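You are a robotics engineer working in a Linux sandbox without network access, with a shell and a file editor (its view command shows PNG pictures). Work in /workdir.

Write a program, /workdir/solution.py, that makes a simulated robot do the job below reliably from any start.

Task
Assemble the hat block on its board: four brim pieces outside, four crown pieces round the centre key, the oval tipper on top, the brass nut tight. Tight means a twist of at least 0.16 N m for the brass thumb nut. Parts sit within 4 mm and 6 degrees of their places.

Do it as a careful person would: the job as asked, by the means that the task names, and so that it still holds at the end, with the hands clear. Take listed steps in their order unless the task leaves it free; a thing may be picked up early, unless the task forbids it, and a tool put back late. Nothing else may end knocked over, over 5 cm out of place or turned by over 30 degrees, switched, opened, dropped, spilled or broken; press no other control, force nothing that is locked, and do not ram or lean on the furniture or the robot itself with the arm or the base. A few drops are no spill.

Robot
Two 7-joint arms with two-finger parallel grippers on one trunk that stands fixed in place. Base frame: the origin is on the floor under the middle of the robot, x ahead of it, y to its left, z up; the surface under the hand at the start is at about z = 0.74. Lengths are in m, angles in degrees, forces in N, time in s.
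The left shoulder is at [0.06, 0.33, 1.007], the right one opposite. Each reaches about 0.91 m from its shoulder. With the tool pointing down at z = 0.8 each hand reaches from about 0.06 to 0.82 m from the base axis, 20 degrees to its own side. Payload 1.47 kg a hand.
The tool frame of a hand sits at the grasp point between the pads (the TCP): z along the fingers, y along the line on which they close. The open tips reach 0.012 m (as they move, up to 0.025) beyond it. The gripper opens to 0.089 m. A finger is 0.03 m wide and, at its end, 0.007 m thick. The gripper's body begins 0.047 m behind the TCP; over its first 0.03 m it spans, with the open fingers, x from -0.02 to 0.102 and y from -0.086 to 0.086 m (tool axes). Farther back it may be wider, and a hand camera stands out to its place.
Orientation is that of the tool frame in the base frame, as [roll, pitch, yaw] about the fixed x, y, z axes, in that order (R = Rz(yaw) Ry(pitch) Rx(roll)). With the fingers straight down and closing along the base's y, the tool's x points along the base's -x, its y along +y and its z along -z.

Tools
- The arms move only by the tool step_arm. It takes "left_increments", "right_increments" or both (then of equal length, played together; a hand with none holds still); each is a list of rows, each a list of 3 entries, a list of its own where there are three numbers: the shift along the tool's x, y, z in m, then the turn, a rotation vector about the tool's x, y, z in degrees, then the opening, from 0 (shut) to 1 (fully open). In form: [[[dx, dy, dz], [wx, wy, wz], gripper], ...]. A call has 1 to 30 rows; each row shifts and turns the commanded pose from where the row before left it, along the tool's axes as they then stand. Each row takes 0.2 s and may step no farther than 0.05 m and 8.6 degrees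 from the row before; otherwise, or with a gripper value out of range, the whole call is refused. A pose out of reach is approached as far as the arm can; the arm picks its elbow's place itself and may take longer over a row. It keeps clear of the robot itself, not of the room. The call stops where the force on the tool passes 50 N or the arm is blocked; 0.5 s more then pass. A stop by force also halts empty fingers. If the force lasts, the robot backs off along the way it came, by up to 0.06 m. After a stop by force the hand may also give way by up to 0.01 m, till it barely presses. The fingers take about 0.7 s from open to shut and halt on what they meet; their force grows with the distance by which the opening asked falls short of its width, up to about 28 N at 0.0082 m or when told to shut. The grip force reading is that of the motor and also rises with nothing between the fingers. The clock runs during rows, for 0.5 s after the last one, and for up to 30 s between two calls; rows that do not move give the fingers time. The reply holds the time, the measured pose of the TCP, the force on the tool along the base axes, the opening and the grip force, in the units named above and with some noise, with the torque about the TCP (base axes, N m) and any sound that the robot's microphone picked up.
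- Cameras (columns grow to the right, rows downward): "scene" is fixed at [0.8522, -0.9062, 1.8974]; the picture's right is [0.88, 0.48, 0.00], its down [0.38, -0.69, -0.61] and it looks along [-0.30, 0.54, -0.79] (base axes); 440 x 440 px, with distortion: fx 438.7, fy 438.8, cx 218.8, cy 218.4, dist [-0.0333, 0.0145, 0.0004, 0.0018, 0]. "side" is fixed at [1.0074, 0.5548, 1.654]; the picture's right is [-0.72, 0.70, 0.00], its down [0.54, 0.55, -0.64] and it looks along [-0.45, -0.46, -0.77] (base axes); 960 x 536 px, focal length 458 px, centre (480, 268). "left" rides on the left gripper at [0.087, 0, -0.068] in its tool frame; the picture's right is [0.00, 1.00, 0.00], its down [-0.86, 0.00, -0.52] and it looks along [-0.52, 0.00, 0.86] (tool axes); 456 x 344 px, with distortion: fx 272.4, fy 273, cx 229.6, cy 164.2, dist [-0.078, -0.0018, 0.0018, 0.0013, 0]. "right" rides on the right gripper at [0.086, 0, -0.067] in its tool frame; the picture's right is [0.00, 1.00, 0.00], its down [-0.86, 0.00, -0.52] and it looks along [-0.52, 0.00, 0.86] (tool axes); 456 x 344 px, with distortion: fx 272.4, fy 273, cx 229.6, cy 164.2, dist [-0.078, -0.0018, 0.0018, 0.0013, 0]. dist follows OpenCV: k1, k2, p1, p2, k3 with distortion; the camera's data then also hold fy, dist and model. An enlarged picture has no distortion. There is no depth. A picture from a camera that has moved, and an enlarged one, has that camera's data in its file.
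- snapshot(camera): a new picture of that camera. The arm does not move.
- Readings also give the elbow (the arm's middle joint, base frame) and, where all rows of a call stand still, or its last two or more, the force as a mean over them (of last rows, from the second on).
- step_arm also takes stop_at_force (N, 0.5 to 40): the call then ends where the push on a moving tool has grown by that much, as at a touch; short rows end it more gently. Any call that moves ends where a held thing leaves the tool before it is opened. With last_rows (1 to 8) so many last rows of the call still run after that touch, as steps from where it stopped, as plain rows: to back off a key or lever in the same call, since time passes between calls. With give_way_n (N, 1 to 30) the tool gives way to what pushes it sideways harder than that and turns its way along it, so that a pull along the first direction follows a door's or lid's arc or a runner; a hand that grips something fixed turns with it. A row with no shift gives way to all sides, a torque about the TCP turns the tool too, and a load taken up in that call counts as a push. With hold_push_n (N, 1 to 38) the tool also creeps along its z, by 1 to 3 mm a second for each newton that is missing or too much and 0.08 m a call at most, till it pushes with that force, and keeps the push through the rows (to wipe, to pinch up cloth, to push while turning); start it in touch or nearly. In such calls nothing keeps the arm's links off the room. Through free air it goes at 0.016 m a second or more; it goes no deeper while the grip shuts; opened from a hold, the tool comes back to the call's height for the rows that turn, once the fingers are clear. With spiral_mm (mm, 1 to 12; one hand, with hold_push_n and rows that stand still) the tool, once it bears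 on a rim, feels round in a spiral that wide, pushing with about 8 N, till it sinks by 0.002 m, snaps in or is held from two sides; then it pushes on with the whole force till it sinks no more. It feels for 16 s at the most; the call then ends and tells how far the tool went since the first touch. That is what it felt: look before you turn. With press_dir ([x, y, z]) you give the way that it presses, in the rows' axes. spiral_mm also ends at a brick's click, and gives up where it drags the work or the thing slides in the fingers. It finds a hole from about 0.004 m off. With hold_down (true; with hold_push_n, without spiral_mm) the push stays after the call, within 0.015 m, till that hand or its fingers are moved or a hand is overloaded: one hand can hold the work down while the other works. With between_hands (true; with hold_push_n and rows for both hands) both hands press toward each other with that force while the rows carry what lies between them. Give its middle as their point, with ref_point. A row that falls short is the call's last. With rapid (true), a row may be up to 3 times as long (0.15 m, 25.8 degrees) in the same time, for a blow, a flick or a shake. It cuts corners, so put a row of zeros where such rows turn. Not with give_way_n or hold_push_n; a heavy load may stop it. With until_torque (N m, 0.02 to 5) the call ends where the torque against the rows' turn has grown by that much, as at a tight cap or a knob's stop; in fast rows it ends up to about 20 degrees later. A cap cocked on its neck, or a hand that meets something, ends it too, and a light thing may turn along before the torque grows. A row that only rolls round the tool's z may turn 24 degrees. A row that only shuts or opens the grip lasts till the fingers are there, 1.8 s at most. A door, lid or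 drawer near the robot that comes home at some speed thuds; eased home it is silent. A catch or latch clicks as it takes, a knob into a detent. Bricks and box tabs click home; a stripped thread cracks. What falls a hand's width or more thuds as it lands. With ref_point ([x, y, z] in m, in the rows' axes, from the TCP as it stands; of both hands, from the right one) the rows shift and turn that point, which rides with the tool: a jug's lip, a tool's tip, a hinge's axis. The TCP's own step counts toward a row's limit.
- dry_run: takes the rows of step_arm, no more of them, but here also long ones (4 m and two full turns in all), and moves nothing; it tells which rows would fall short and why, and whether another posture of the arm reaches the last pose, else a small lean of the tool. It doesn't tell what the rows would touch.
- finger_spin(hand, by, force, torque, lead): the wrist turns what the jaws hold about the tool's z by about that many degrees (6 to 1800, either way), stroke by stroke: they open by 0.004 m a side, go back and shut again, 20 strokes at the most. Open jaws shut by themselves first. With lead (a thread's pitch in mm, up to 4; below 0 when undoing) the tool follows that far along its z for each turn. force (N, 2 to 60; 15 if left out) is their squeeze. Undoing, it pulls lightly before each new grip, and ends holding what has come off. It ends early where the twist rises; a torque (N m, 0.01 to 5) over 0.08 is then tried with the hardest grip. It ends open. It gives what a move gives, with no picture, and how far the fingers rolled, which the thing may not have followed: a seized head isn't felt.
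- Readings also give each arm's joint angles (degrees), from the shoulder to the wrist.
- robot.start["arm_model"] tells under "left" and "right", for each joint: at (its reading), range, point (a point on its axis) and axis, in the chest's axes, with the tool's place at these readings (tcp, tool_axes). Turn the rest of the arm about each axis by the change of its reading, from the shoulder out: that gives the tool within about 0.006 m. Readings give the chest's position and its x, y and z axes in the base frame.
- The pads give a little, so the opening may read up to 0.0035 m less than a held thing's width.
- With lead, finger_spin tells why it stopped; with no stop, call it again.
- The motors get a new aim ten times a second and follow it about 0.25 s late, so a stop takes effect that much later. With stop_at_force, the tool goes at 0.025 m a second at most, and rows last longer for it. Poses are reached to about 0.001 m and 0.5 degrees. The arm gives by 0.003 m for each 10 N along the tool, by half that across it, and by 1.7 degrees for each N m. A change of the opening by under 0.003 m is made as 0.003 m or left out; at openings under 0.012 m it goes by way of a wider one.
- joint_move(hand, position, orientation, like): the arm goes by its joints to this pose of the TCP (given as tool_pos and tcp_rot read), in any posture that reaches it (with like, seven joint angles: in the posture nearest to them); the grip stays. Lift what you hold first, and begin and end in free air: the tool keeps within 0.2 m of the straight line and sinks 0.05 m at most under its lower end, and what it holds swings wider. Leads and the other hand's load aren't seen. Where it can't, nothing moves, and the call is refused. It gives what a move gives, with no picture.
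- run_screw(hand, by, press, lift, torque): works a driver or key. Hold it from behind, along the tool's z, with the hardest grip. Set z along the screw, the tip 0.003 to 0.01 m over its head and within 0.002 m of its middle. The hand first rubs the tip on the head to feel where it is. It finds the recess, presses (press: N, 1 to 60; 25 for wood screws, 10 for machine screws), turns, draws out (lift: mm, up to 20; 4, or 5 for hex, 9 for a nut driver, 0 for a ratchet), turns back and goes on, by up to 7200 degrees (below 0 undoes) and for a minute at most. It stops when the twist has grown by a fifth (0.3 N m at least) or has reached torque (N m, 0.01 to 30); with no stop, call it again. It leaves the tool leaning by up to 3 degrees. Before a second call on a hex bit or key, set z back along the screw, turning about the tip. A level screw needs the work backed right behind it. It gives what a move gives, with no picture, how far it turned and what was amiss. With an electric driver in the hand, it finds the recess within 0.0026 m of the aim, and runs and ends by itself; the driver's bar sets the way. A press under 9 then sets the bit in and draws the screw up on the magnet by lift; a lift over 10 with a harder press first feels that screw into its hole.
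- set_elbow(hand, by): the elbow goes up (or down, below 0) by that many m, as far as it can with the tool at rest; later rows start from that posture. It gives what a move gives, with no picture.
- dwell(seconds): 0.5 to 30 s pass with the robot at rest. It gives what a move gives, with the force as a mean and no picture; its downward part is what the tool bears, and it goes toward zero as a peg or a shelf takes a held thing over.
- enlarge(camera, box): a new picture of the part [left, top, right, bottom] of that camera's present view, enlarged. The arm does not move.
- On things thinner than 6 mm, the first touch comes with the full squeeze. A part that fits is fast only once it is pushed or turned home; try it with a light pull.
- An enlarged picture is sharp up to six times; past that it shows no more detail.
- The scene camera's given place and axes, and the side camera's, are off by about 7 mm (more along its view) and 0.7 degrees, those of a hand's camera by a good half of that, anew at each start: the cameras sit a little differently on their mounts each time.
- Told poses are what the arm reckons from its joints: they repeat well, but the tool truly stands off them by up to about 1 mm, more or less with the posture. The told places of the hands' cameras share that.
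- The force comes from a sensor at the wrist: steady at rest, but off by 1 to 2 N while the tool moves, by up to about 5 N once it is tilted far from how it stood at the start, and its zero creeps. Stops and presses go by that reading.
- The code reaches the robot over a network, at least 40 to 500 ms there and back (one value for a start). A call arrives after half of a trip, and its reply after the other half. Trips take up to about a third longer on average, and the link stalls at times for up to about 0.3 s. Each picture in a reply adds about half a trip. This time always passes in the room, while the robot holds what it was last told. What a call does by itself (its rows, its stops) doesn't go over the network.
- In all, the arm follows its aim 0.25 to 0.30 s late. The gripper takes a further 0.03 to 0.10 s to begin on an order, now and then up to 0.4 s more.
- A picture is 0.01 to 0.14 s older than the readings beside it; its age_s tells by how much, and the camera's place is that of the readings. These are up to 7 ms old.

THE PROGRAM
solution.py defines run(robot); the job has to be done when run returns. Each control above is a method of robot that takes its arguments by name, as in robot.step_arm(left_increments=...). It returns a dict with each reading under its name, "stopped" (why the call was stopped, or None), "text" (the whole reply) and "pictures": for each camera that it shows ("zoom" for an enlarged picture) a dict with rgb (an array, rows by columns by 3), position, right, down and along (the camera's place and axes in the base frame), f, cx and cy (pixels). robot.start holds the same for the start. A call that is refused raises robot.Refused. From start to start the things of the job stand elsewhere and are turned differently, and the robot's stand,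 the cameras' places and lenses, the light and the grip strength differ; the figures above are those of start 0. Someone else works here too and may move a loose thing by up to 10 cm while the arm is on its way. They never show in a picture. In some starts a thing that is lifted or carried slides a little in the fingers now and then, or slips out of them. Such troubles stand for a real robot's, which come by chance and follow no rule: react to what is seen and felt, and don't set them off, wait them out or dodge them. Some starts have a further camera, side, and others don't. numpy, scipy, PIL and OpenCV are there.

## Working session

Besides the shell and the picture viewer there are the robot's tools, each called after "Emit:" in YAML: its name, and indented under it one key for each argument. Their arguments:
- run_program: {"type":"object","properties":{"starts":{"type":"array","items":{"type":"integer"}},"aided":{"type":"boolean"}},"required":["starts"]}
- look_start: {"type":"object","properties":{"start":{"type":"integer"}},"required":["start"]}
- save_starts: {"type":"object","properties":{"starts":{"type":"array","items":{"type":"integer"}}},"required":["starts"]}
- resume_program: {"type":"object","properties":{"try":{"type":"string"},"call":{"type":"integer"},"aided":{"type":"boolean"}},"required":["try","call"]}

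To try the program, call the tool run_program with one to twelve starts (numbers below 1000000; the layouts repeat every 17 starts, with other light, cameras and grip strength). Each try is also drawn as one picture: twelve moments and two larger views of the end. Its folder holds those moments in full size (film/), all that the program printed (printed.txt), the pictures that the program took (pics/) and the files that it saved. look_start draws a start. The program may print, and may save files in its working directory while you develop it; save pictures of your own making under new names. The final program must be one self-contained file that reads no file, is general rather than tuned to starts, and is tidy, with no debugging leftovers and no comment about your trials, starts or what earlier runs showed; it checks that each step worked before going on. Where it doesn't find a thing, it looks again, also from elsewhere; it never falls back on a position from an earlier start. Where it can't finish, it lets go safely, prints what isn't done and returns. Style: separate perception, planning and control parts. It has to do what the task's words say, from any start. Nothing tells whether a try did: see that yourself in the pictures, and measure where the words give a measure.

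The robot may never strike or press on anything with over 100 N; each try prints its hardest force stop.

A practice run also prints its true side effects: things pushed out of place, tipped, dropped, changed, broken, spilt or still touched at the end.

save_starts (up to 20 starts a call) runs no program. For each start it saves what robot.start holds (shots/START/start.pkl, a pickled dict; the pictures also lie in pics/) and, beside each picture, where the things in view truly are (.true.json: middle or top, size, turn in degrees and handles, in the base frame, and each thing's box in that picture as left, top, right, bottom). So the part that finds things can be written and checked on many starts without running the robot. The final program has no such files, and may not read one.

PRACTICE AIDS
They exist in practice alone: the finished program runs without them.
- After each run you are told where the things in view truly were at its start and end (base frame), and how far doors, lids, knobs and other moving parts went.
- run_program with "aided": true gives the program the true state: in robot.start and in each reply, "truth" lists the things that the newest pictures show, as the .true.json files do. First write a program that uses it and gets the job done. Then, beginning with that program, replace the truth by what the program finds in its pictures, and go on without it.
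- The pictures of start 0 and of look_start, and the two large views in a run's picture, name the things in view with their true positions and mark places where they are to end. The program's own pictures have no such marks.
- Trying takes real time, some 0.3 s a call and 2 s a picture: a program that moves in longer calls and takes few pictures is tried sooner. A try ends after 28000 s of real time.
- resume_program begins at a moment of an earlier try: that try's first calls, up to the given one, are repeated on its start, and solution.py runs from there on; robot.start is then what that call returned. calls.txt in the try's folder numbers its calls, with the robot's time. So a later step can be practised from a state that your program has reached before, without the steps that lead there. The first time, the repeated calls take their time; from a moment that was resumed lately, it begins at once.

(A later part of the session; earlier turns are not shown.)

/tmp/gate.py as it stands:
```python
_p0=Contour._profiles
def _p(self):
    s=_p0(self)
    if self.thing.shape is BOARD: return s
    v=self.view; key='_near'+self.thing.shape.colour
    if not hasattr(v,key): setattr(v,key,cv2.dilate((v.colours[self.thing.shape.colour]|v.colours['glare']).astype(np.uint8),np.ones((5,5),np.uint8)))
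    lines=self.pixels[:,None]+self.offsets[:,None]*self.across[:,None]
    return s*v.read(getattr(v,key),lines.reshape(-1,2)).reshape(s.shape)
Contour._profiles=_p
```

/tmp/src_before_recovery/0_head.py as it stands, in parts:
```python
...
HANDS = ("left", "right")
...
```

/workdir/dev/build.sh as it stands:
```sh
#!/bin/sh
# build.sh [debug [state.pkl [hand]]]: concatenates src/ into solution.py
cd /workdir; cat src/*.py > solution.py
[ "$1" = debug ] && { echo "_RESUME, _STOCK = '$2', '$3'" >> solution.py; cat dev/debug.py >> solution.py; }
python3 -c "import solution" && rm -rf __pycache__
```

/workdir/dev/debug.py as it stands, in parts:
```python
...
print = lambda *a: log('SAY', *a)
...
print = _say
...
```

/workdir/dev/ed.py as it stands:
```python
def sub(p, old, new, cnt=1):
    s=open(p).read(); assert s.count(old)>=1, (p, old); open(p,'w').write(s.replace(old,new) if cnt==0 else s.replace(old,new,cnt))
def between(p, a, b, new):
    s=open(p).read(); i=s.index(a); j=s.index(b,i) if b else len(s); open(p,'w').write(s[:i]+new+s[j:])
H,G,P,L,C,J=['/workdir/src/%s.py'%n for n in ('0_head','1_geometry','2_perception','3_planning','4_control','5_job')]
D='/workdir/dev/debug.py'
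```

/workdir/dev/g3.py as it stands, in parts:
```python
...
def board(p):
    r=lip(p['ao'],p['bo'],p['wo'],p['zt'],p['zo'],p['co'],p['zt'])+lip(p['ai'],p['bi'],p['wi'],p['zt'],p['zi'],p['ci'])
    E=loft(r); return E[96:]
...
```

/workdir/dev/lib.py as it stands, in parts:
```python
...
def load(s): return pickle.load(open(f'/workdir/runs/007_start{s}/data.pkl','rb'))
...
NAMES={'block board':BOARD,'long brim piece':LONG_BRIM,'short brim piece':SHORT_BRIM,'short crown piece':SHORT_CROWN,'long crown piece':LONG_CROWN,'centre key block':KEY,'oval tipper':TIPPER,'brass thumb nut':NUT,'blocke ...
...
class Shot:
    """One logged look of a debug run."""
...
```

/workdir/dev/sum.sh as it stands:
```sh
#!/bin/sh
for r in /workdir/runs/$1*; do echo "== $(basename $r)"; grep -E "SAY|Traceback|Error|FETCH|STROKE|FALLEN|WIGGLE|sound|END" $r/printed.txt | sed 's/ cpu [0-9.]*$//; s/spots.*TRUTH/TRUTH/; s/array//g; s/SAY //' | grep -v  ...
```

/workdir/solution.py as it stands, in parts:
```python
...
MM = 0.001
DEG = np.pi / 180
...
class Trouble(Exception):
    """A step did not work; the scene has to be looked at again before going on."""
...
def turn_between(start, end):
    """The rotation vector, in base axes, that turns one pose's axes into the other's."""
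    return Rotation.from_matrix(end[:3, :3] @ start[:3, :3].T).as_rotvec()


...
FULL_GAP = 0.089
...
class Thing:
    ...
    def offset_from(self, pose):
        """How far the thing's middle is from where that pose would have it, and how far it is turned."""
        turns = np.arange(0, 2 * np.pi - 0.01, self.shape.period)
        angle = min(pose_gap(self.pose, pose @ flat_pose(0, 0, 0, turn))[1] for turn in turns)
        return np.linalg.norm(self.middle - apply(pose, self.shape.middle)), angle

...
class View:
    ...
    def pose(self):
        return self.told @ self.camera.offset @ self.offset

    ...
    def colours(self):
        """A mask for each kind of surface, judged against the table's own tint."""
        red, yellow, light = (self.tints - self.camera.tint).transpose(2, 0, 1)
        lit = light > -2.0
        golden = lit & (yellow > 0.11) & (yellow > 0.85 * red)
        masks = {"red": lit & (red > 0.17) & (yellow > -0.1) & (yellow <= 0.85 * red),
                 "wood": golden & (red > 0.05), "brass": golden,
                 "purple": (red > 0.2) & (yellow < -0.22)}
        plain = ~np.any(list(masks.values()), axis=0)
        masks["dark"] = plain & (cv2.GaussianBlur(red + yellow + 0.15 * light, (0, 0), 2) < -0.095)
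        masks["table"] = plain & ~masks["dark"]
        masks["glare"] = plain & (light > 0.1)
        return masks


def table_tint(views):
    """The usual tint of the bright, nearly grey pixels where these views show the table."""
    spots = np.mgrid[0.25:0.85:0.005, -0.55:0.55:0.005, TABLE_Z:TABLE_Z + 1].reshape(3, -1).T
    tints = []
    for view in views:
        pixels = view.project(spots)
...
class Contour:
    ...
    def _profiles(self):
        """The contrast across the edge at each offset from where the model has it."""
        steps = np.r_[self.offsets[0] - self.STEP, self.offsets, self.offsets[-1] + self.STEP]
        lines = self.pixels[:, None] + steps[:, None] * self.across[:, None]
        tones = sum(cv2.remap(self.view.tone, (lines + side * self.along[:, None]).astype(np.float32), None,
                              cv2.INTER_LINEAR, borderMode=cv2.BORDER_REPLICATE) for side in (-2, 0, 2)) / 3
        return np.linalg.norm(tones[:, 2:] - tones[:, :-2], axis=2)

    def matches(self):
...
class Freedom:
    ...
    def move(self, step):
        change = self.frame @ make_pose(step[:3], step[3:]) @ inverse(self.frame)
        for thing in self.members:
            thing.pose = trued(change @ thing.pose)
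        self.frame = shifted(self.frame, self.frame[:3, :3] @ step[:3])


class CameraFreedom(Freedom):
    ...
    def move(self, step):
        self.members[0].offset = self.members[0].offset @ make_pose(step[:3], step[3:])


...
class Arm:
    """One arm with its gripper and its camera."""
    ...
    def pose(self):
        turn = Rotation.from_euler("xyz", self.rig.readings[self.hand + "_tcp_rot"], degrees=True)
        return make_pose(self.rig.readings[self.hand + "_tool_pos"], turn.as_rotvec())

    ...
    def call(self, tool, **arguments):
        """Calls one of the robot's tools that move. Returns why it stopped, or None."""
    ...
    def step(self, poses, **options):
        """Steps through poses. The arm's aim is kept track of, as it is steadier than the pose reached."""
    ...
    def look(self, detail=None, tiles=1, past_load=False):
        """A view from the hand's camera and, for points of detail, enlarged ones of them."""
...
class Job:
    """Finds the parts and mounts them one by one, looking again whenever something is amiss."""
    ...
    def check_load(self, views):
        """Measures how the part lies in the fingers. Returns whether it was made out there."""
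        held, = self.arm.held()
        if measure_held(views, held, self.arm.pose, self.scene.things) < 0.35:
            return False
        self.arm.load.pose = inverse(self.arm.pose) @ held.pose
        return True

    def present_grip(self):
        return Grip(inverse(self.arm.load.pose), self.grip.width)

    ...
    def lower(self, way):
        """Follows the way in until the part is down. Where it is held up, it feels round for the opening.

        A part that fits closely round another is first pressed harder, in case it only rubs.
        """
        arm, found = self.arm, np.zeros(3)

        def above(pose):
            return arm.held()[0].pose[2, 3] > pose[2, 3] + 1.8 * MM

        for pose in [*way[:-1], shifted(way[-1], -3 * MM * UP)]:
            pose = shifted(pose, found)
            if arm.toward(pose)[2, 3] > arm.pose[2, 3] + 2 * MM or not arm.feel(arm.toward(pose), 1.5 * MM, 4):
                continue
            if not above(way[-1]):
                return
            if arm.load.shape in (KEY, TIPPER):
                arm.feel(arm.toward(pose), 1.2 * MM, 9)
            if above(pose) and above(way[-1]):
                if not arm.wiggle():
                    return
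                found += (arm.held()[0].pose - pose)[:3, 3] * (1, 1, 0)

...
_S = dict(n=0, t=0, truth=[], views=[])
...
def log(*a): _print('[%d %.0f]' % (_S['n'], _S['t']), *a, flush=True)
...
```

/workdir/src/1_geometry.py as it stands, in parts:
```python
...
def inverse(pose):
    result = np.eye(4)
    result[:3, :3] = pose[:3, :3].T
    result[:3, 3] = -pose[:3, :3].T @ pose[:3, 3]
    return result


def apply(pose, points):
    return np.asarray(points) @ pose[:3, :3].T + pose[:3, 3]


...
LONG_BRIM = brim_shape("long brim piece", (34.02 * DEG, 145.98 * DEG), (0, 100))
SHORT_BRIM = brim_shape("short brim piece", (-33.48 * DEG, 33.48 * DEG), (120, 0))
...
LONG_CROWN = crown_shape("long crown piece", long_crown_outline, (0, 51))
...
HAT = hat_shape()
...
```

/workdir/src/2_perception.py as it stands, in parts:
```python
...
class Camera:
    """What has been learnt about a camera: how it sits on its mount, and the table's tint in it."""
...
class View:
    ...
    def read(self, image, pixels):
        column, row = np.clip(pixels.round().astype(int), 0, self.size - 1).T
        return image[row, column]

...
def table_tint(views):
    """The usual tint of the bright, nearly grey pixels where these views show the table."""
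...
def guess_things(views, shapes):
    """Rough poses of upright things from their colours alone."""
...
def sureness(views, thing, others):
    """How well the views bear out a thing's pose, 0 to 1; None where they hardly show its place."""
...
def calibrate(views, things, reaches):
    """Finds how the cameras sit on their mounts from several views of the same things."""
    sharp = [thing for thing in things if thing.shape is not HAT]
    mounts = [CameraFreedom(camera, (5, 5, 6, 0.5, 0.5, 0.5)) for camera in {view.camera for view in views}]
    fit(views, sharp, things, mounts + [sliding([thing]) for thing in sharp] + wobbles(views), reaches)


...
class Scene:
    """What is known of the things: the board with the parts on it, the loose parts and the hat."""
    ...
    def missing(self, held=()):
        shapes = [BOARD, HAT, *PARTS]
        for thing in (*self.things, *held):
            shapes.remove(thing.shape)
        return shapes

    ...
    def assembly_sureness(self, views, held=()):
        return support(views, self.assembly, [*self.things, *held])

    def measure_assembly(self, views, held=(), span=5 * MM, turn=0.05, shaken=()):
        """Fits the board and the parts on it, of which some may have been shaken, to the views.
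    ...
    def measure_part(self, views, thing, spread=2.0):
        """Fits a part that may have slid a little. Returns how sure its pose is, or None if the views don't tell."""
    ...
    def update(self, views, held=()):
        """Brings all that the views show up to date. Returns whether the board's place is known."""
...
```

```bash
cd /workdir; export OMP_NUM_THREADS=1 OPENBLAS_NUM_THREADS=1; cat > dev/t10.py <<'EOF'
# survey, close looks and inspections against the truth: t10.py RUN...
exec(open('/workdir/dev/lib.py').read())
if os.environ.get('X'): exec(open(os.environ['X']).read())
from collections import defaultdict
def err(t,truth):
    T=[x for x in truth if NAMES.get(x['name']) is t.shape]
    return min((np.linalg.norm((t.middle-x['centre'])[:2]) for x in T),default=1)*1e3
R=defaultdict(list)
for run in [os.path.basename(r) for a in sys.argv[1:] for r in sorted(glob.glob('/workdir/runs/'+a+'*'))]:
  S=[Shot(e) for e in pickle.load(open(f'/workdir/runs/{run}/views.pkl','rb'))]
  cams={h:Camera() for h in HANDS}; V=[]; truth=[]
  for s in S[:14]: s.views[0].camera=cams[s.hand]; V+=s.views; truth+=s.truth
  for c in cams.values(): c.tint=table_tint([v for v in V if v.camera is c])
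  calibrate(V, guess_things(V, [LONG_BRIM, LONG_CROWN, SHORT_BRIM] * 2), (12, 9, 6, 4, 3, 2)); sc=Scene(); sc.update(V); calibrate(V, sc.things, (3, 2, 1.5, 1))
  if set(sc.missing())-{HAT}: print(run,'missing',[s.name for s in sc.missing()])
  for t in sc.loose: R['survey '+t.shape.name].append((err(t,truth),sureness(V,t,sc.things) or 0))
  for s in S[14:]:
    if s.held or not s.scene.board: continue
    if len(s.views)==5 or len(s.views)==1 and s.tool[2,3]>1.0 and s.scene.mounted and np.linalg.norm(apply(inverse(s.views[0].pose),s.scene.board.middle)[:2])<.06:
        if s.scene.measure_assembly(s.views,turn=.3,shaken=s.scene.mounted[-1:]) and s.scene.mounted:
            t=s.scene.mounted[-1]; R['insp '+t.shape.name].append((err(t,s.truth),sureness(s.views,t,s.scene.things) or 0))
            R['insp board'].append((err(s.scene.board,s.truth),s.scene.assembly_sureness(s.views)))
    elif len(s.views)==1 and s.scene.loose:
        t=min(s.scene.loose,key=lambda t:np.linalg.norm((t.middle-s.tool[:3,3])[:2]))
        if np.linalg.norm((t.middle-s.tool[:3,3])[:2])<.06 and s.tool[2,3]<.97 and err(t,s.truth)<8:
            sure=s.scene.measure_part(s.views,t); R['close '+t.shape.name].append((err(t,s.truth),sure or 0))
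for k in sorted(R): a=np.array(R[k]); print('%-26s %3d err'%(k,len(a)),np.percentile(a[:,0],[50,90,100]).round(1),'sure',np.percentile(a[:,1],[0,10,50]).round(2))
EOF
(python3 dev/t10.py 041 023 > /tmp/a.txt 2>&1 &  X=/tmp/gate.py python3 dev/t10.py 041 023 > /tmp/b.txt 2>&1; wait); paste /tmp/a.txt <(cut -c27- /tmp/b.txt) | expand -t 76; grep missing /tmp/?.txt
```

```text
Still running in the background as job /tmp/bash_jobs.1000/7fe0f16c1c8e (pid 10072).
```

```bash
cd /workdir; for i in $(seq 55); do [ -f /tmp/bash_jobs.1000/7fe0f16c1c8e/rc ] && break; sleep 10; done; cat /tmp/bash_jobs.1000/7fe0f16c1c8e/stdout; pgrep -af t10.py
```

```text
close centre key            38 err [1.  1.6 2. ] sure [0.77 0.82 0.86]        38 err [1.  1.6 2. ] sure [0.77 0.82 0.86]
close long brim piece       97 err [1.2 2.4 3.3] sure [0.84 0.88 0.93]        97 err [1.2 2.4 3.3] sure [0.83 0.88 0.93]
close long crown piece      87 err [0.9 1.9 2.9] sure [0.7  0.82 0.9 ]        87 err [0.9 1.9 2.9] sure [0.7  0.82 0.9 ]
close short brim piece      95 err [1.6 2.6 3.7] sure [0.71 0.82 0.9 ]        95 err [1.6 2.6 3.7] sure [0.71 0.81 0.9 ]
close short crown piece     88 err [0.9 1.5 3. ] sure [0.75 0.84 0.91]        88 err [0.9 1.5 3. ] sure [0.75 0.84 0.91]
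close thumb nut             41 err [0.9 1.6 2.2] sure [0.9  0.97 1.  ]        41 err [0.9 1.6 2.2] sure [0.9  0.97 1.  ]
close tipper                38 err [1.  1.5 1.6] sure [0.79 0.92 0.94]        38 err [1.  1.5 1.6] sure [0.79 0.92 0.94]
insp board                 254 err [1.2 2.3 3.7] sure [0.61 0.78 0.87]       254 err [1.2 2.3 3.7] sure [0.61 0.78 0.87]
insp centre key             21 err [1.1 1.8 2.5] sure [0.64 0.72 0.84]        21 err [1.1 1.8 2.5] sure [0.64 0.72 0.84]
insp long brim piece        51 err [1.5 2.6 3.1] sure [0.82 0.89 0.92]        51 err [1.5 2.6 3.2] sure [0.81 0.89 0.92]
insp long crown piece       48 err [1.2 2.3 3.8] sure [0.82 0.88 0.94]        48 err [1.2 2.2 3.8] sure [0.82 0.88 0.94]
insp short brim piece       44 err [1.6 2.8 3.4] sure [0.87 0.9  0.93]        44 err [1.6 2.8 3.4] sure [0.87 0.9  0.93]
insp short crown piece      51 err [1.  1.7 3.2] sure [0.75 0.82 0.86]        51 err [1.  1.7 3.2] sure [0.75 0.82 0.86]
insp thumb nut              18 err [0.8 1.8 2.3] sure [0.67 0.67 0.93]        18 err [0.8 2.  2.3] sure [0.67 0.67 0.93]
insp tipper                 21 err [0.9 1.4 2.2] sure [0.84 0.89 0.91]        21 err [0.9 1.4 2.2] sure [0.84 0.89 0.92]
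survey centre key           22 err [0.8 1.4 2.3] sure [0.77 0.83 0.85]        22 err [0.8 1.4 2.3] sure [0.76 0.83 0.85]
survey long brim piece      44 err [1.2 2.  3. ] sure [0.68 0.72 0.79]        44 err [1.2 2.  3.1] sure [0.68 0.72 0.79]
survey long crown piece     44 err [1.1 1.7 3.1] sure [0.78 0.85 0.89]        44 err [1.1 1.6 3.1] sure [0.77 0.85 0.89]
survey short brim piece     44 err [1.4 2.1 3.9] sure [0.69 0.72 0.78]        44 err [1.4 2.1 3.9] sure [0.69 0.72 0.78]
survey short crown piece    44 err [1.  1.5 2.9] sure [0.8  0.83 0.87]        44 err [1.  1.5 2.9] sure [0.8  0.83 0.87]
survey thumb nut            22 err [1.  1.6 2.2] sure [0.74 0.82 0.87]        22 err [0.9 1.5 2.2] sure [0.75 0.82 0.88]
survey tipper               22 err [1.  1.6 2.1] sure [0.86 0.89 0.93]        22 err [1.  1.7 2.1] sure [0.86 0.89 0.93]
```

```bash
cd /workdir; python3 - <<'EOF'
exec(open('/workdir/dev/ed.py').read())
sub(P,'''        masks["glare"] = plain & (light > 0.1)
        return masks
''','''        masks["glare"] = plain & (light > 0.1)
        return masks

    @cached_property
    def fringes(self):
        """For each colour of the parts, the mask of the pixels on or next to it."""
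        return {colour: cv2.dilate(np.uint8(self.colours[colour] | self.colours["glare"]), np.ones((5, 5)))
                for colour in ("red", "wood", "brass")}
''')
sub(P,'''        """The contrast across the edge at each offset from where the model has it."""''',
'''        """The contrast across the edge at each offset from where the model has it, next to the part's colour."""''')
sub(P,'''        return np.linalg.norm(tones[:, 2:] - tones[:, :-2], axis=2)
''','''        contrast = np.linalg.norm(tones[:, 2:] - tones[:, :-2], axis=2)
        fringe = self.view.fringes.get(self.thing.shape.colour)
        if fringe is None:
            return contrast
        return contrast * self.view.read(fringe, lines[:, 1:-1].reshape(-1, 2)).reshape(contrast.shape)
''')
sub(J,'''    def present_grip(self):''','''    def has_slid(self):
        """Looks whether the part has clearly moved in the fingers since it was last measured."""
        load = self.arm.load
        before = load.pose
        self.check_load(self.arm.look())
        if (np.array(load.offset_from(before)) > (2.5 * MM, 3 * DEG)).any():
            return True
        load.pose = before
        return False

    def present_grip(self):''')
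sub(J,'''            if not above(way[-1]):
                return
''','''            if not above(way[-1]) or self.has_slid():
                return
''')
EOF
cat > dev/x_slip.py <<'EOF'

_step0, _take0 = Arm.step, Job.take
def _take(job, move):
    if 'rnd' not in _S: _S['rnd'] = np.random.default_rng(int(job.scene.board.pose[0, 3] * 1e7) % 9973)
    r = _S['rnd']; key = (len(job.scene.mounted), 'dropped')
    _S['at'] = r.integers(3, 34) if move.seating and key not in _S and r.random() < _P.get(move.thing.shape, _P[None]) else None
    if _S['at']: _S[key] = 1
    _take0(job, move)
def _step(arm, poses, **o):
    at = _S.get('at')
    if not arm.load or at is None: return _step0(arm, poses, **o)
    if o: _S['at'] = None; return _step0(arm, poses, **o)
    if at >= len(poses): _S['at'] -= len(poses); return _step0(arm, poses, **o)
    poses = [*poses, poses[-1], poses[-1]][:at + 2]; _S['at'] = None
    steps = [inverse(a) @ b for a, b in zip([arm.aim, *poses], poses)]
    rows = [[s[:3, 3].tolist(), (turn_between(np.eye(4), s) / DEG).tolist(), 0.0 if k < at else min(1, (arm.gap + 0.006) / FULL_GAP)] for k, s in enumerate(steps)]
    log('DROPPING', arm.load.shape.name, 'row', at, poses[at][:3, 3].round(2)); arm.load = None
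    arm.call('step_arm', **{arm.hand + '_increments': rows[:30]}); arm.step([arm.aim] * 2)
    raise Trouble('the part left the fingers')
Arm.step, Job.take = _step, _take
EOF
cat > dev/slip.sh <<'EOF'
#!/bin/sh
cd /workdir; dev/build.sh debug $2 $3; echo "_P = $1" >> solution.py; cat dev/x_slip.py >> solution.py; python3 -c "import solution"; rm -rf __pycache__
EOF
chmod +x dev/slip.sh; sed -i 's/SAY|Traceback/SAY|DROPPING|Traceback/' dev/sum.sh; dev/slip.sh "{None: 0.3}"
```

```text
(no output)
```

Emit:
run_program:
  starts: [112,113,114,115,116,117,118,119,120,121]
  aided: true

```text
start 112: the program ran to its end; ended at 967 s after 512 calls; force stops 0; side effects: hat end1 on the floor; picture: runs/042_start112/film.png
truly, at the start (base frame, m): block board middle [0.424, 0.085, 0.817], turned 87.0 degrees; long brim piece middle [0.28, 0.425, 0.751], turned -89.0 degrees; long brim piece middle [0.442, 0.442, 0.751], turned 94.0 degrees; short brim piece middle [0.677, 0.389, 0.751], turned 92.0 degrees; short brim piece middle [0.617, 0.567, 0.751], turned 124.0 degrees; short crown piece middle [0.448, -0.162, 0.79], turned 49.0 degrees; short crown piece middle [0.294, -0.43, 0.79], turned 95.0 degrees; long crown piece middle [0.634, -0.151, 0.79], turned -173.0 degrees; long crown piece middle [0.533, -0.292, 0.79], turned -179.0 degrees; centre key block middle [0.377, -0.343, 0.798], turned -83.0 degrees; oval tipper middle [0.317, -0.168, 0.75], turned -86.0 degrees; brass thumb nut middle [0.23, 0.036, 0.75], turned 138.0 degrees
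truly, at the end (base frame, m): block board middle [0.424, 0.085, 0.817], turned 87.0 degrees; long brim piece middle [0.332, 0.09, 0.771], turned 87.0 degrees; long brim piece middle [0.517, 0.08, 0.771], turned -93.0 degrees; short brim piece middle [0.431, 0.204, 0.771], turned 87.0 degrees; short brim piece middle [0.416, -0.034, 0.771], turned -93.0 degrees; short crown piece middle [0.428, 0.149, 0.81], turned 87.0 degrees; short crown piece middle [0.86, -0.334, 0.027], turned -53.0 degrees; long crown piece middle [0.634, -0.151, 0.79], turned -173.0 degrees; long crown piece middle [0.533, -0.292, 0.79], turned -179.0 degrees; centre key block middle [0.377, -0.343, 0.798], turned -83.0 degrees; oval tipper middle [0.317, -0.168, 0.75], turned -86.0 degrees; brass thumb nut middle [0.23, 0.036, 0.75], turned 138.0 degrees

start 113: the program ran to its end; ended at 1265 s after 638 calls; force stops 0; side effects: hat long1 was dropped, not set down; hat key was dropped, not set down; hat knob was dropped, not set down; picture: runs/042_start113/film.png
truly, at the start (base frame, m): block board middle [0.486, 0.167, 0.817], turned -90.0 degrees; long brim piece middle [0.392, 0.544, 0.751], turned -96.0 degrees; long brim piece middle [0.525, 0.503, 0.751], turned -91.0 degrees; short brim piece middle [0.7, 0.425, 0.751], turned 98.0 degrees; short brim piece middle [0.699, 0.577, 0.751], turned 74.0 degrees; short crown piece middle [0.488, -0.046, 0.79], turned -84.0 degrees; short crown piece middle [0.454, -0.137, 0.79], turned -76.0 degrees; long crown piece middle [0.642, -0.066, 0.79], turned 14.0 degrees; long crown piece middle [0.56, -0.25, 0.79], turned 72.0 degrees; centre key block middle [0.431, -0.303, 0.798], turned 8.0 degrees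; oval tipper middle [0.348, -0.101, 0.75], turned -92.0 degrees; brass thumb nut middle [0.364, -0.22, 0.75], turned -119.0 degrees; blocked hat middle [0.86, 0.2, 0.792], turned -90.0 degrees
truly, at the end (base frame, m): block board middle [0.486, 0.167, 0.817], turned -90.0 degrees; long brim piece middle [0.393, 0.168, 0.771], turned 90.0 degrees; long brim piece middle [0.578, 0.168, 0.771], turned -90.0 degrees; short brim piece middle [0.486, 0.287, 0.771], turned 90.0 degrees; short brim piece middle [0.487, 0.048, 0.771], turned -90.0 degrees; short crown piece middle [0.486, 0.103, 0.81], turned -90.0 degrees; short crown piece middle [0.485, 0.232, 0.81], turned 90.0 degrees; long crown piece middle [0.431, 0.168, 0.81], turned 90.0 degrees; long crown piece middle [0.54, 0.168, 0.81], turned -90.0 degrees; centre key block middle [0.486, 0.167, 0.818], turned 90.0 degrees; oval tipper middle [0.487, 0.167, 0.87], turned -90.0 degrees; brass thumb nut middle [0.486, 0.167, 0.891], turned -90.0 degrees

start 114: the program ran to its end; ended at 966 s after 499 calls; force stops 0; side effects: none; picture: runs/042_start114/film.png
truly, at the start (base frame, m): block board middle [0.407, 0.122, 0.817], turned -88.0 degrees; long brim piece middle [0.289, 0.462, 0.751], turned 84.0 degrees; long brim piece middle [0.42, 0.43, 0.751], turned -84.0 degrees; short brim piece middle [0.663, 0.416, 0.751], turned -113.0 degrees; short brim piece middle [0.638, 0.568, 0.751], turned -73.0 degrees; short crown piece middle [0.361, -0.125, 0.79], turned -89.0 degrees; short crown piece middle [0.664, -0.067, 0.79], turned 57.0 degrees; long crown piece middle [0.493, -0.154, 0.79], turned -120.0 degrees; long crown piece middle [0.397, -0.386, 0.79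], turned 97.0 degrees; centre key block middle [0.635, -0.339, 0.798], turned -54.0 degrees; oval tipper middle [0.253, -0.182, 0.75], turned -141.0 degrees; brass thumb nut middle [0.314, -0.317, 0.75], turned -91.0 degrees; blocked hat middle [0.76, 0.15, 0.792], turned -90.0 degrees
truly, at the end (base frame, m): block board middle [0.407, 0.122, 0.817], turned -88.0 degrees; long brim piece middle [0.5, 0.124, 0.771], turned -89.0 degrees; long brim piece middle [0.314, 0.118, 0.771], turned 92.0 degrees; short brim piece middle [0.403, 0.242, 0.771], turned 92.0 degrees; short brim piece middle [0.41, 0.003, 0.771], turned -88.0 degrees; short crown piece middle [0.409, 0.058, 0.81], turned -88.0 degrees; short crown piece middle [0.405, 0.187, 0.81], turned 92.0 degrees; long crown piece middle [0.461, 0.124, 0.81], turned -88.0 degrees; long crown piece middle [0.352, 0.121, 0.81], turned 91.0 degrees; centre key block middle [0.406, 0.122, 0.818], turned 92.0 degrees; oval tipper middle [0.406, 0.122, 0.87], turned -88.0 degrees; brass thumb nut middle [0.407, 0.122, 0.891], turned -109.0 degrees

start 115: the program ran to its end; ended at 1178 s after 607 calls; force stops 0; side effects: none; picture: runs/042_start115/film.png
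truly, at the start (base frame, m): block board middle [0.45, -0.02, 0.817], turned -90.0 degrees; long brim piece middle [0.336, 0.331, 0.751], turned -102.0 degrees; long brim piece middle [0.524, 0.321, 0.751], turned -112.0 degrees; short brim piece middle [0.837, 0.275, 0.751], turned 92.0 degrees; short brim piece middle [0.611, 0.534, 0.751], turned -92.0 degrees; short crown piece middle [0.531, -0.327, 0.79], turned 151.0 degrees; short crown piece middle [0.362, -0.373, 0.79], turned 179.0 degrees; long crown piece middle [0.665, -0.23, 0.79], turned -177.0 degrees; long crown piece middle [0.746, -0.374, 0.79], turned -54.0 degrees; centre key block middle [0.558, -0.54, 0.798], turned -49.0 degrees; oval tipper middle [0.325, -0.261, 0.75], turned -56.0 degrees; brass thumb nut middle [0.29, -0.489, 0.75], turned 0.0 degrees; blocked hat middle [0.81, 0.0, 0.792], turned -90.0 degrees
truly, at the end (base frame, m): block board middle [0.45, -0.02, 0.817], turned -90.0 degrees; long brim piece middle [0.542, -0.02, 0.771], turned -90.0 degrees; long brim piece middle [0.357, -0.018, 0.771], turned 89.0 degrees; short brim piece middle [0.45, 0.099, 0.771], turned 90.0 degrees; short brim piece middle [0.449, -0.139, 0.771], turned -90.0 degrees; short crown piece middle [0.45, 0.045, 0.81], turned 90.0 degrees; short crown piece middle [0.45, -0.084, 0.81], turned -89.0 degrees; long crown piece middle [0.505, -0.02, 0.81], turned -90.0 degrees; long crown piece middle [0.395, -0.02, 0.81], turned 91.0 degrees; centre key block middle [0.451, -0.021, 0.818], turned 91.0 degrees; oval tipper middle [0.45, -0.02, 0.87], turned 90.0 degrees; brass thumb nut middle [0.45, -0.02, 0.891], turned 92.0 degrees

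start 116: the program ran to its end; ended at 1290 s after 678 calls; force stops 0; side effects: none; picture: runs/042_start116/film.png
truly, at the start (base frame, m): block board middle [0.466, 0.082, 0.817], turned -89.0 degrees; long brim piece middle [0.352, 0.431, 0.751], turned -95.0 degrees; long brim piece middle [0.5, 0.392, 0.751], turned 92.0 degrees; short brim piece middle [0.759, 0.392, 0.751], turned 85.0 degrees; short brim piece middle [0.648, 0.488, 0.751], turned -88.0 degrees; short crown piece middle [0.413, -0.163, 0.79], turned -54.0 degrees; short crown piece middle [0.325, -0.327, 0.79], turned -84.0 degrees; long crown piece middle [0.604, -0.156, 0.79], turned 24.0 degrees; long crown piece middle [0.647, -0.388, 0.79], turned -57.0 degrees; centre key block middle [0.376, -0.442, 0.798], turned 87.0 degrees; oval tipper middle [0.31, -0.181, 0.75], turned -104.0 degrees; brass thumb nut middle [0.469, -0.309, 0.75], turned 122.0 degrees
truly, at the end (base frame, m): block board middle [0.466, 0.082, 0.817], turned -89.0 degrees; long brim piece middle [0.373, 0.082, 0.771], turned 91.0 degrees; long brim piece middle [0.559, 0.085, 0.771], turned -89.0 degrees; short brim piece middle [0.465, 0.201, 0.771], turned 91.0 degrees; short brim piece middle [0.468, -0.037, 0.771], turned -89.0 degrees; short crown piece middle [0.465, 0.147, 0.81], turned 91.0 degrees; short crown piece middle [0.467, 0.018, 0.81], turned -89.0 degrees; long crown piece middle [0.411, 0.081, 0.81], turned 91.0 degrees; long crown piece middle [0.521, 0.083, 0.81], turned -89.0 degrees; centre key block middle [0.466, 0.082, 0.818], turned -89.0 degrees; oval tipper middle [0.466, 0.083, 0.87], turned -88.0 degrees; brass thumb nut middle [0.466, 0.082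, 0.891], turned 101.0 degrees

start 117: the program ran to its end; ended at 1136 s after 549 calls; force stops 0; side effects: none; picture: runs/042_start117/film.png
truly, at the start (base frame, m): block board middle [0.479, 0.132, 0.817], turned 173.0 degrees; long brim piece middle [0.352, 0.47, 0.751], turned -91.0 degrees; long brim piece middle [0.484, 0.494, 0.751], turned -82.0 degrees; short brim piece middle [0.669, 0.433, 0.751], turned 85.0 degrees; short brim piece middle [0.652, 0.607, 0.751], turned 93.0 degrees; short crown piece middle [0.431, -0.174, 0.79], turned 122.0 degrees; short crown piece middle [0.617, -0.332, 0.79], turned -150.0 degrees; long crown piece middle [0.589, -0.093, 0.79], turned 9.0 degrees; long crown piece middle [0.686, -0.239, 0.79], turned -6.0 degrees; centre key block middle [0.363, -0.368, 0.798], turned -116.0 degrees; oval tipper middle [0.321, -0.189, 0.75], turned 101.0 degrees; brass thumb nut middle [0.511, -0.194, 0.75], turned -9.0 degrees; blocked hat middle [0.81, 0.15, 0.792], turned -90.0 degrees
truly, at the end (base frame, m): block board middle [0.479, 0.132, 0.817], turned 173.0 degrees; long brim piece middle [0.469, 0.04, 0.771], turned 174.0 degrees; long brim piece middle [0.491, 0.224, 0.771], turned -7.0 degrees; short brim piece middle [0.598, 0.118, 0.771], turned -7.0 degrees; short brim piece middle [0.361, 0.146, 0.771], turned 174.0 degrees; short crown piece middle [0.543, 0.125, 0.81], turned -6.0 degrees; short crown piece middle [0.416, 0.139, 0.81], turned 173.0 degrees; long crown piece middle [0.472, 0.078, 0.81], turned 173.0 degrees; long crown piece middle [0.486, 0.186, 0.81], turned -6.0 degrees; centre key block middle [0.479, 0.132, 0.818], turned 174.0 degrees; oval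 tipper middle [0.48, 0.132, 0.87], turned -6.0 degrees; brass thumb nut middle [0.479, 0.132, 0.891], turned -3.0 degrees

start 118: the program ran to its end; ended at 1468 s after 968 calls; force stops 0; side effects: hat long0 was dropped, not set down; hat tipper was dropped, not set down; hat short0 was dropped, not set down; picture: runs/042_start118/film.png
truly, at the start (base frame, m): block board middle [0.445, 0.088, 0.817], turned -93.0 degrees; long brim piece middle [0.29, 0.403, 0.751], turned -96.0 degrees; long brim piece middle [0.434, 0.399, 0.751], turned -89.0 degrees; short brim piece middle [0.634, 0.364, 0.751], turned 65.0 degrees; short brim piece middle [0.595, 0.576, 0.751], turned 84.0 degrees; short crown piece middle [0.414, -0.137, 0.79], turned -107.0 degrees; short crown piece middle [0.386, -0.24, 0.79], turned 79.0 degrees; long crown piece middle [0.576, -0.129, 0.79], turned -3.0 degrees; long crown piece middle [0.538, -0.301, 0.79], turned -1.0 degrees; centre key block middle [0.426, -0.455, 0.798], turned -114.0 degrees; oval tipper middle [0.286, -0.176, 0.75], turned -108.0 degrees; brass thumb nut middle [0.383, -0.355, 0.75], turned 102.0 degrees; blocked hat middle [0.76, 0.1, 0.792], turned -90.0 degrees
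truly, at the end (base frame, m): block board middle [0.445, 0.088, 0.817], turned -93.0 degrees; long brim piece middle [0.352, 0.094, 0.771], turned 87.0 degrees; long brim piece middle [0.537, 0.083, 0.771], turned -93.0 degrees; short brim piece middle [0.437, -0.032, 0.771], turned -93.0 degrees; short brim piece middle [0.451, 0.207, 0.771], turned 87.0 degrees; short crown piece middle [0.441, 0.023, 0.81], turned -93.0 degrees; short crown piece middle [0.448, 0.152, 0.81], turned 87.0 degrees; long crown piece middle [0.499, 0.085, 0.81], turned -93.0 degrees; long crown piece middle [0.39, 0.091, 0.81], turned 87.0 degrees; centre key block middle [0.444, 0.088, 0.818], turned -93.0 degrees; oval tipper middle [0.319, -0.168, 0.751], turned -71.0 degrees; brass thumb nut middle [0.386, -0.363, 0.75], turned 97.0 degrees

start 119: the program ran to its end; ended at 1906 s after 1046 calls; force stops 0; side effects: hat short0 was dropped, not set down; hat tipper was dropped, not set down; hat long1 was dropped, not set down; picture: runs/042_start119/film.png
truly, at the start (base frame, m): block board middle [0.48, 0.046, 0.817], turned -90.0 degrees; long brim piece middle [0.367, 0.357, 0.751], turned -91.0 degrees; long brim piece middle [0.491, 0.375, 0.751], turned 95.0 degrees; short brim piece middle [0.781, 0.25, 0.751], turned -97.0 degrees; short brim piece middle [0.753, 0.477, 0.751], turned -47.0 degrees; short crown piece middle [0.412, -0.235, 0.79], turned -83.0 degrees; short crown piece middle [0.35, -0.347, 0.79], turned 151.0 degrees; long crown piece middle [0.556, -0.203, 0.79], turned -13.0 degrees; long crown piece middle [0.631, -0.454, 0.79], turned 15.0 degrees; centre key block middle [0.332, -0.469, 0.798], turned -177.0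 degrees; oval tipper middle [0.335, -0.199, 0.75], turned 90.0 degrees; brass thumb nut middle [0.43, -0.391, 0.75], turned -8.0 degrees
truly, at the end (base frame, m): block board middle [0.48, 0.046, 0.817], turned -90.0 degrees; long brim piece middle [0.596, -0.417, 0.751], turned -3.0 degrees; long brim piece middle [0.574, 0.046, 0.771], turned -90.0 degrees; short brim piece middle [0.611, 0.452, 0.751], turned 103.0 degrees; short brim piece middle [0.49, -0.21, 0.751], turned -74.0 degrees; short crown piece middle [0.371, 0.45, 0.79], turned -158.0 degrees; short crown piece middle [0.341, -0.269, 0.79], turned -168.0 degrees; long crown piece middle [0.368, 0.361, 0.79], turned -171.0 degrees; long crown piece middle [0.551, 0.332, 0.79], turned 0.0 degrees; centre key block middle [0.342, 0.211, 0.798], turned -24.0 degrees; oval tipper middle [0.364, -0.144, 0.751], turned 79.0 degrees; brass thumb nut middle [0.43, -0.391, 0.75], turned -8.0 degrees

start 120: the program ran to its end; ended at 1644 s after 803 calls; force stops 0; side effects: none; picture: runs/042_start120/film.png
truly, at the start (base frame, m): block board middle [0.537, 0.072, 0.817], turned -87.0 degrees; long brim piece middle [0.38, 0.411, 0.751], turned -87.0 degrees; long brim piece middle [0.53, 0.398, 0.751], turned -84.0 degrees; short brim piece middle [0.69, 0.338, 0.751], turned -116.0 degrees; short brim piece middle [0.72, 0.555, 0.751], turned 172.0 degrees; short crown piece middle [0.456, -0.488, 0.79], turned 149.0 degrees; short crown piece middle [0.54, -0.208, 0.79], turned -86.0 degrees; long crown piece middle [0.687, -0.191, 0.79], turned 7.0 degrees; long crown piece middle [0.696, -0.292, 0.79], turned -174.0 degrees; centre key block middle [0.62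, -0.445, 0.798], turned 161.0 degrees; oval tipper middle [0.399, -0.225, 0.75], turned -91.0 degrees; brass thumb nut middle [0.47, -0.293, 0.75], turned 175.0 degrees
truly, at the end (base frame, m): block board middle [0.537, 0.072, 0.817], turned -87.0 degrees; long brim piece middle [0.444, 0.066, 0.771], turned 93.0 degrees; long brim piece middle [0.63, 0.076, 0.771], turned -87.0 degrees; short brim piece middle [0.544, -0.047, 0.771], turned -87.0 degrees; short brim piece middle [0.531, 0.191, 0.771], turned 93.0 degrees; short crown piece middle [0.541, 0.008, 0.81], turned -87.0 degrees; short crown piece middle [0.534, 0.136, 0.81], turned 93.0 degrees; long crown piece middle [0.483, 0.069, 0.81], turned 93.0 degrees; long crown piece middle [0.591, 0.075, 0.81], turned -87.0 degrees; centre key block middle [0.537, 0.072, 0.818], turned -87.0 degrees; oval tipper middle [0.538, 0.073, 0.87], turned -88.0 degrees; brass thumb nut middle [0.537, 0.072, 0.891], turned -136.0 degrees

start 121: the program ran to its end; ended at 1806 s after 1080 calls; force stops 0; side effects: hat tipper on the floor; hat end0 was dropped, not set down; hat long0 was dropped, not set down; hat tipper was dropped, not set down; hat end1 was dropped, not set down; picture: runs/042_start121/film.png
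truly, at the start (base frame, m): block board middle [0.43, 0.086, 0.817], turned -91.0 degrees; long brim piece middle [0.31, 0.443, 0.751], turned -92.0 degrees; long brim piece middle [0.459, 0.399, 0.751], turned -96.0 degrees; short brim piece middle [0.667, 0.335, 0.751], turned -97.0 degrees; short brim piece middle [0.634, 0.556, 0.751], turned 147.0 degrees; short crown piece middle [0.466, -0.162, 0.79], turned 121.0 degrees; short crown piece middle [0.55, -0.414, 0.79], turned -130.0 degrees; long crown piece middle [0.713, -0.141, 0.79], turned -119.0 degrees; long crown piece middle [0.501, -0.295, 0.79], turned -166.0 degrees; centre key block middle [0.35, -0.411, 0.798], turned 177.0 degrees; oval tipper middle [0.251, -0.262, 0.75], turned -69.0 degrees; brass thumb nut middle [0.333, -0.204, 0.75], turned 86.0 degrees
truly, at the end (base frame, m): block board middle [0.43, 0.087, 0.817], turned -91.0 degrees; long brim piece middle [0.337, 0.087, 0.771], turned 89.0 degrees; long brim piece middle [0.522, 0.085, 0.771], turned -91.0 degrees; short brim piece middle [0.428, -0.033, 0.771], turned -91.0 degrees; short brim piece middle [0.433, 0.206, 0.771], turned 89.0 degrees; short crown piece middle [0.432, 0.151, 0.81], turned 89.0 degrees; short crown piece middle [0.428, 0.022, 0.81], turned -91.0 degrees; long crown piece middle [0.375, 0.088, 0.81], turned 89.0 degrees; long crown piece middle [0.484, 0.085, 0.81], turned -92.0 degrees; centre key block middle [0.43, 0.086, 0.818], turned -91.0 degrees; oval tipper middle [0.61, -0.104, 0.011], turned 0.0 degrees; brass thumb nut middle [0.334, -0.204, 0.75], turned 86.0 degrees
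```

```bash
cd /workdir; W=150 dev/sum.sh 042 | grep -v "END\|WIGGLE\|sound\|left the fingers\|Not done: a" | awk '/^==/{n=0} {if (n++<22) print}'
```

```text
== 042_start112
[61 130] Looking again, because the long brim piece is not where it was.
[77 154] FALLEN long brim piece 0.72 (([0.282, 0.485, 0.752]), ([-0., -0.,  1.]), '-0') TRUTH [([0.281, 0.485, 0.751], 0), ([0.442, 0.442, 0.751], 0)]
[211 414] DROPPING short brim piece row 8 [0.68 0.4  0.95]
[362 695] DROPPING short crown piece row 7 [ 0.29 -0.43  0.99]
[379 718] FALLEN short crown piece 0.00 (([0.421, 0.019, 0.81 ]), ([-0., -0.,  1.]), '20') TRUTH [([0.428, 0.149, 0.81], 0), ([0.86, -0.334, 0.027], 9
[423 797] FALLEN short crown piece 0.00 (([0.418, 0.022, 0.811]), ([ 0., -0.,  1.]), '21') TRUTH [([0.428, 0.149, 0.81], 0), ([0.86, -0.334, 0.027], 9
[467 876] FALLEN short crown piece 0.01 (([0.424, 0.025, 0.816]), ([-0.04, -0.05,  1.  ]), '24') TRUTH [([0.428, 0.149, 0.81], 0), ([0.86, -0.334, 0.0
[511 959] FALLEN short crown piece 0.00 (([0.425, 0.021, 0.813]), ([-0.  ,  0.08,  1.  ]), '21') TRUTH [([0.428, 0.149, 0.81], 0), ([0.86, -0.334, 0.0
[511 959] Giving up, because the short crown piece was not found.
[512 967] Not done: the nut is not tight.
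== 042_start113
[105 205] DROPPING long brim piece row 5 [0.58 0.43 0.95]
[403 732] Looking again, because the hand touched something on its way.
[439 785] DROPPING centre key row 8 [ 0.43 -0.3   1.05]
[563 1002] DROPPING thumb nut row 10 [ 0.46 -0.05  0.95]
== 042_start114
== 042_start115
[377 640] Looking again, because the long crown piece has to be gripped anew.
[488 823] The centre key did not go in; trying again.
== 042_start116
[65 127] DROPPING long brim piece row 4 [0.37 0.43 0.89]
[99 176] Looking again, because the long brim piece is not where it was.
[175 302] DROPPING long brim piece row 12 [0.45 0.32 0.95]
[449 758] DROPPING long crown piece row 6 [ 0.64 -0.38  0.95]
[466 784] FALLEN long crown piece 0.90 (([ 0.728, -0.341,  0.764]), ([-0.11, -0.99, -0.05]), '-2') TRUTH [([0.411, 0.081, 0.81], 0), ([0.727, -0.341, 
[473 795] PLAN STROKE long crown piece right tipping at [ 0.728 -0.341  0.764] slant 5 to [ 0.613 -0.393  0.783]
== 042_start117
[65 132] DROPPING long brim piece row 4 [0.37 0.47 0.89]
[433 783] The centre key did not go in; trying again.
== 042_start118
[66 114] DROPPING long brim piece row 5 [0.33 0.37 0.95]
[178 282] DROPPING short brim piece row 2 [0.62 0.35 0.95]
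[351 526] FALLEN short crown piece 0.80 (([ 0.322, -0.312,  0.766]), ([ 0., -1.,  0.]), '-2') TRUTH [([0.441, 0.023, 0.81], 0), ([0.322, -0.313, 0.767
[358 536] PLAN STROKE short crown piece right tipping at [ 0.322 -0.312  0.766] slant 5 to [ 0.363 -0.191  0.783]
[420 621] FALLEN short crown piece 0.91 (([ 0.483, -0.217,  0.772]), ([ 1.  , -0.  ,  0.01]), '-1') TRUTH [([0.441, 0.023, 0.81], 0), ([0.482, -0.217,
[427 631] PLAN STROKE short crown piece left tipping at [ 0.483 -0.217  0.772] slant 5 to [ 0.39  -0.114  0.785]
[631 947] DROPPING tipper row 0 [ 0.29 -0.17  0.95]
[648 966] FALLEN tipper 0.66 (([ 0.32 , -0.167,  0.749]), ([ 0., -0., -1.]), '-1') TRUTH [([0.319, -0.168, 0.751], 180)]
[655 979] Looking again, because no way was found to take the tipper.
[670 999] FALLEN tipper 0.69 (([ 0.319, -0.168,  0.749]), ([ 0.  , -0.02, -1.  ]), '-2') TRUTH [([0.319, -0.168, 0.751], 180)]
[677 1013] Looking again, because no way was found to take the tipper.
[692 1033] FALLEN tipper 0.70 (([ 0.319, -0.168,  0.749]), ([ 0.  , -0.01, -1.  ]), '-2') TRUTH [([0.319, -0.168, 0.751], 180)]
[699 1047] Looking again, because no way was found to take the tipper.
[714 1066] FALLEN tipper 0.71 (([ 0.319, -0.168,  0.749]), ([-0.  ,  0.01, -1.  ]), '-2') TRUTH [([0.319, -0.168, 0.751], 180)]
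[721 1081] Looking again, because no way was found to take the tipper.
[736 1101] FALLEN tipper 0.68 (([ 0.319, -0.168,  0.749]), ([-0.  ,  0.01, -1.  ]), '-2') TRUTH [([0.319, -0.168, 0.751], 180)]
[743 1115] Looking again, because no way was found to take the tipper.
[758 1134] FALLEN tipper 0.73 (([ 0.595, -0.568,  0.77 ]), ([-0.04, -1.  ,  0.01]), '4') TRUTH [([0.319, -0.168, 0.751], 180)]
[765 1148] PLAN STROKE tipper right dragging at [ 0.595 -0.568  0.77 ] slant 0 to [ 0.479 -0.368  0.821]
[769 1156] Looking again, because the tipper is not where it was.
[784 1176] FALLEN tipper 0.68 (([ 0.32 , -0.166,  0.749]), ([ 0.,  0., -1.]), '-1') TRUTH [([0.319, -0.168, 0.751], 180)]
== 042_start119
[104 192] DROPPING long brim piece row 6 [0.47 0.37 0.93]
[182 321] DROPPING short brim piece row 6 [0.73 0.15 0.95]
[199 343] FALLEN short brim piece 0.81 (([0.731, 0.187, 0.756]), ([0.06, 0.03, 1.  ]), '1') TRUTH [([0.732, 0.188, 0.755], 4), ([0.753, 0.477, 0.751],
[247 423] PLAN short brim piece left at [0.731 0.187] c0.5 p0 r0 g(6,-15) o73 FETCH[0.37 0.27] lean 4->0
[535 921] DROPPING tipper row 5 [ 0.39 -0.13  0.95]
[552 946] FALLEN tipper 0.73 (([ 0.364, -0.145,  0.75 ]), ([ 0.  , -0.01, -1.  ]), '-1') TRUTH [([0.364, -0.144, 0.751], 180)]
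[559 961] PLAN centre key left at [0.48  0.046] c0.0 p0 r0 g(0,-0) o44 FETCH[0.34 0.21] lean 0->0
[582 1012] PLAN long crown piece left at [0.425 0.045] c2.7 p0 r7 g(-14,3) o58 FETCH[0.37 0.36] lean 0->0
[605 1063] PLAN long crown piece left at [0.534 0.046] c2.7 p0 r-7 g(14,3) o58 FETCH[0.55 0.33] lean 0->0
[628 1117] PLAN short crown piece right at [ 0.481 -0.019] c0.0 p0 r0 g(-4,-0) o77 FETCH[ 0.34 -0.27] lean 0->0
[652 1173] PLAN short crown piece left at [0.479 0.109] c0.0 p0 r0 g(-4,-0) o77 FETCH[0.37 0.45] lean 0->0
[676 1231] PLAN short brim piece right at [ 0.481 -0.074] c0.0 p0 r0 g(7,-0) o73 FETCH[ 0.49 -0.21] lean 0->0
[700 1285] PLAN short brim piece left at [0.479 0.164] c0.0 p0 r0 g(7,0) o73 FETCH[0.61 0.45] lean 0->0
[724 1343] PLAN long brim piece right at [0.387 0.043] c0.0 p0 r0 g(0,11) o73 FETCH[ 0.61 -0.35] lean 0->0
[748 1402] Looking again, because no way was found to take the long brim piece.
[764 1428] FALLEN tipper 0.66 (([ 0.362, -0.143,  0.748]), ([ 0.  ,  0.01, -1.  ]), '-3') TRUTH [([0.364, -0.144, 0.751], 180)]
[771 1441] Looking again, because no way was found to take the long brim piece.
[786 1466] FALLEN tipper 0.73 (([ 0.363, -0.146,  0.749]), ([-0.  , -0.01, -1.  ]), '-1') TRUTH [([0.364, -0.144, 0.751], 180)]
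[793 1478] Looking again, because no way was found to take the long brim piece.
[808 1503] FALLEN tipper 0.72 (([ 0.364, -0.146,  0.75 ]), ([ 0.  ,  0.01, -1.  ]), '-1') TRUTH [([0.364, -0.144, 0.751], 180)]
[815 1514] Looking again, because no way was found to take the long brim piece.
== 042_start120
[65 139] DROPPING long brim piece row 1 [0.4  0.41 0.81]
[143 282] DROPPING long brim piece row 4 [0.58 0.35 0.95]
[214 408] DROPPING short brim piece row 1 [0.69 0.33 0.81]
[370 692] DROPPING short crown piece row 8 [ 0.56 -0.13  1.  ]
[387 719] FALLEN short crown piece 0.91 (([ 0.379, -0.087,  0.773]), ([ 1.  , -0.  ,  0.01]), '-1') TRUTH [([0.54, 0.008, 0.81], 0), ([0.379, -0.087, 
[394 733] PLAN short crown piece right at [ 0.379 -0.087] c0.7 p-45 r-0 g(7,0) o77 FETCH[ 0.49 -0.15] lean 90->0
[561 1056] FALLEN centre key 0.89 (([ 0.512, -0.378,  0.769]), ([ 1.,  0., -0.]), '-1') TRUTH [([0.513, -0.377, 0.77], 90)]
[568 1065] PLAN STROKE centre key right tipping at [ 0.512 -0.378  0.769] slant 5 to [ 0.614 -0.477  0.784]
[630 1173] FALLEN centre key 0.87 (([ 0.607, -0.177,  0.766]), ([-0.,  1.,  0.]), '-1') TRUTH [([0.607, -0.176, 0.767], 90)]
[637 1184] PLAN STROKE centre key right tipping at [ 0.607 -0.177  0.766] slant 5 to [ 0.63  -0.311  0.783]
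== 042_start121
[66 126] DROPPING long brim piece row 8 [0.36 0.37 0.95]
[142 248] DROPPING long brim piece row 0 [0.48 0.4  0.8 ]
[346 574] FALLEN short crown piece 0.91 (([ 0.635, -0.334,  0.772]), ([1., 0., 0.]), '-1') TRUTH [([0.466, -0.162, 0.79], 0), ([0.635, -0.333, 0.773],
[366 608] DROPPING short crown piece row 2 [ 0.47 -0.16  1.  ]
[426 694] PLAN short crown piece right at [ 0.635 -0.335] c0.7 p-45 r-0 g(7,0) o77 FETCH[ 0.25 -0.12] lean 90->0
[465 787] DROPPING short crown piece row 0 [ 0.34 -0.05  1.  ]
[482 808] FALLEN short crown piece 0.85 (([ 0.174, -0.085,  0.766]), ([-0.01,  1.  ,  0.01]), '-2') TRUTH [([0.432, 0.151, 0.81], 0), ([0.175, -0.084,
[489 819] PLAN short crown piece right at [ 0.174 -0.085] c0.4 p-90 r-0 g(2,0) o88 FETCH[ 0.28 -0.07] lean 89->90
[512 870] PLAN STROKE short crown piece right tipping at [ 0.28  -0.12   0.767] slant 15 to [0.271 0.009 0.786]
[761 1284] DROPPING tipper row 2 [ 0.27 -0.25  0.95]
[785 1309] PLAN tipper right at [ 0.291 -0.239] c6.0 p22 r-12 g(-1,4) o74 FETCH[ 0.28 -0.12] lean 0->0
[821 1366] PLAN tipper right at [ 0.298 -0.236] c5.3 p-15 r13 g(-2,4) o74 FETCH[ 0.28 -0.12] lean 0->0
[857 1429] FALLEN tipper 0.37 (([ 0.258, -0.487,  0.845]), ([ 0.01, -1.  , -0.04]), '79') TRUTH [([0.61, -0.104, 0.011], 180)]
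[901 1507] FALLEN tipper 0.15 (([ 0.769, -0.616,  0.923]), ([0.43, 0.05, 0.9 ]), '147') TRUTH [([0.61, -0.104, 0.011], 180)]
[916 1535] FALLEN tipper 0.00 (([0.428, 0.083, 0.871]), ([ 0., -0.,  1.]), '120') TRUTH [([0.61, -0.104, 0.011], 180)]
[931 1559] FALLEN tipper 0.00 (([0.425, 0.083, 0.871]), ([ 0., -0.,  1.]), '120') TRUTH [([0.61, -0.104, 0.011], 180)]
[975 1627] FALLEN tipper 0.21 (([ 0.418, -0.608,  0.964]), ([-0.23,  0.83, -0.51]), '194') TRUTH [([0.61, -0.104, 0.011], 180)]
[990 1656] FALLEN tipper 0.00 (([0.429, 0.088, 0.871]), ([ 0., -0.,  1.]), '120') TRUTH [([0.61, -0.104, 0.011], 180)]
[1005 1678] FALLEN tipper 0.00 (([0.43 , 0.087, 0.871]), ([0., 0., 1.]), '120') TRUTH [([0.61, -0.104, 0.011], 180)]
[1049 1750] FALLEN tipper 0.27 (([ 0.517, -0.627,  0.803]), ([ 0.12, -0.57,  0.81]), '36') TRUTH [([0.61, -0.104, 0.011], 180)]
[1064 1780] FALLEN tipper 0.00 (([0.427, 0.087, 0.871]), ([0., 0., 1.]), '120') TRUTH [([0.61, -0.104, 0.011], 180)]
```

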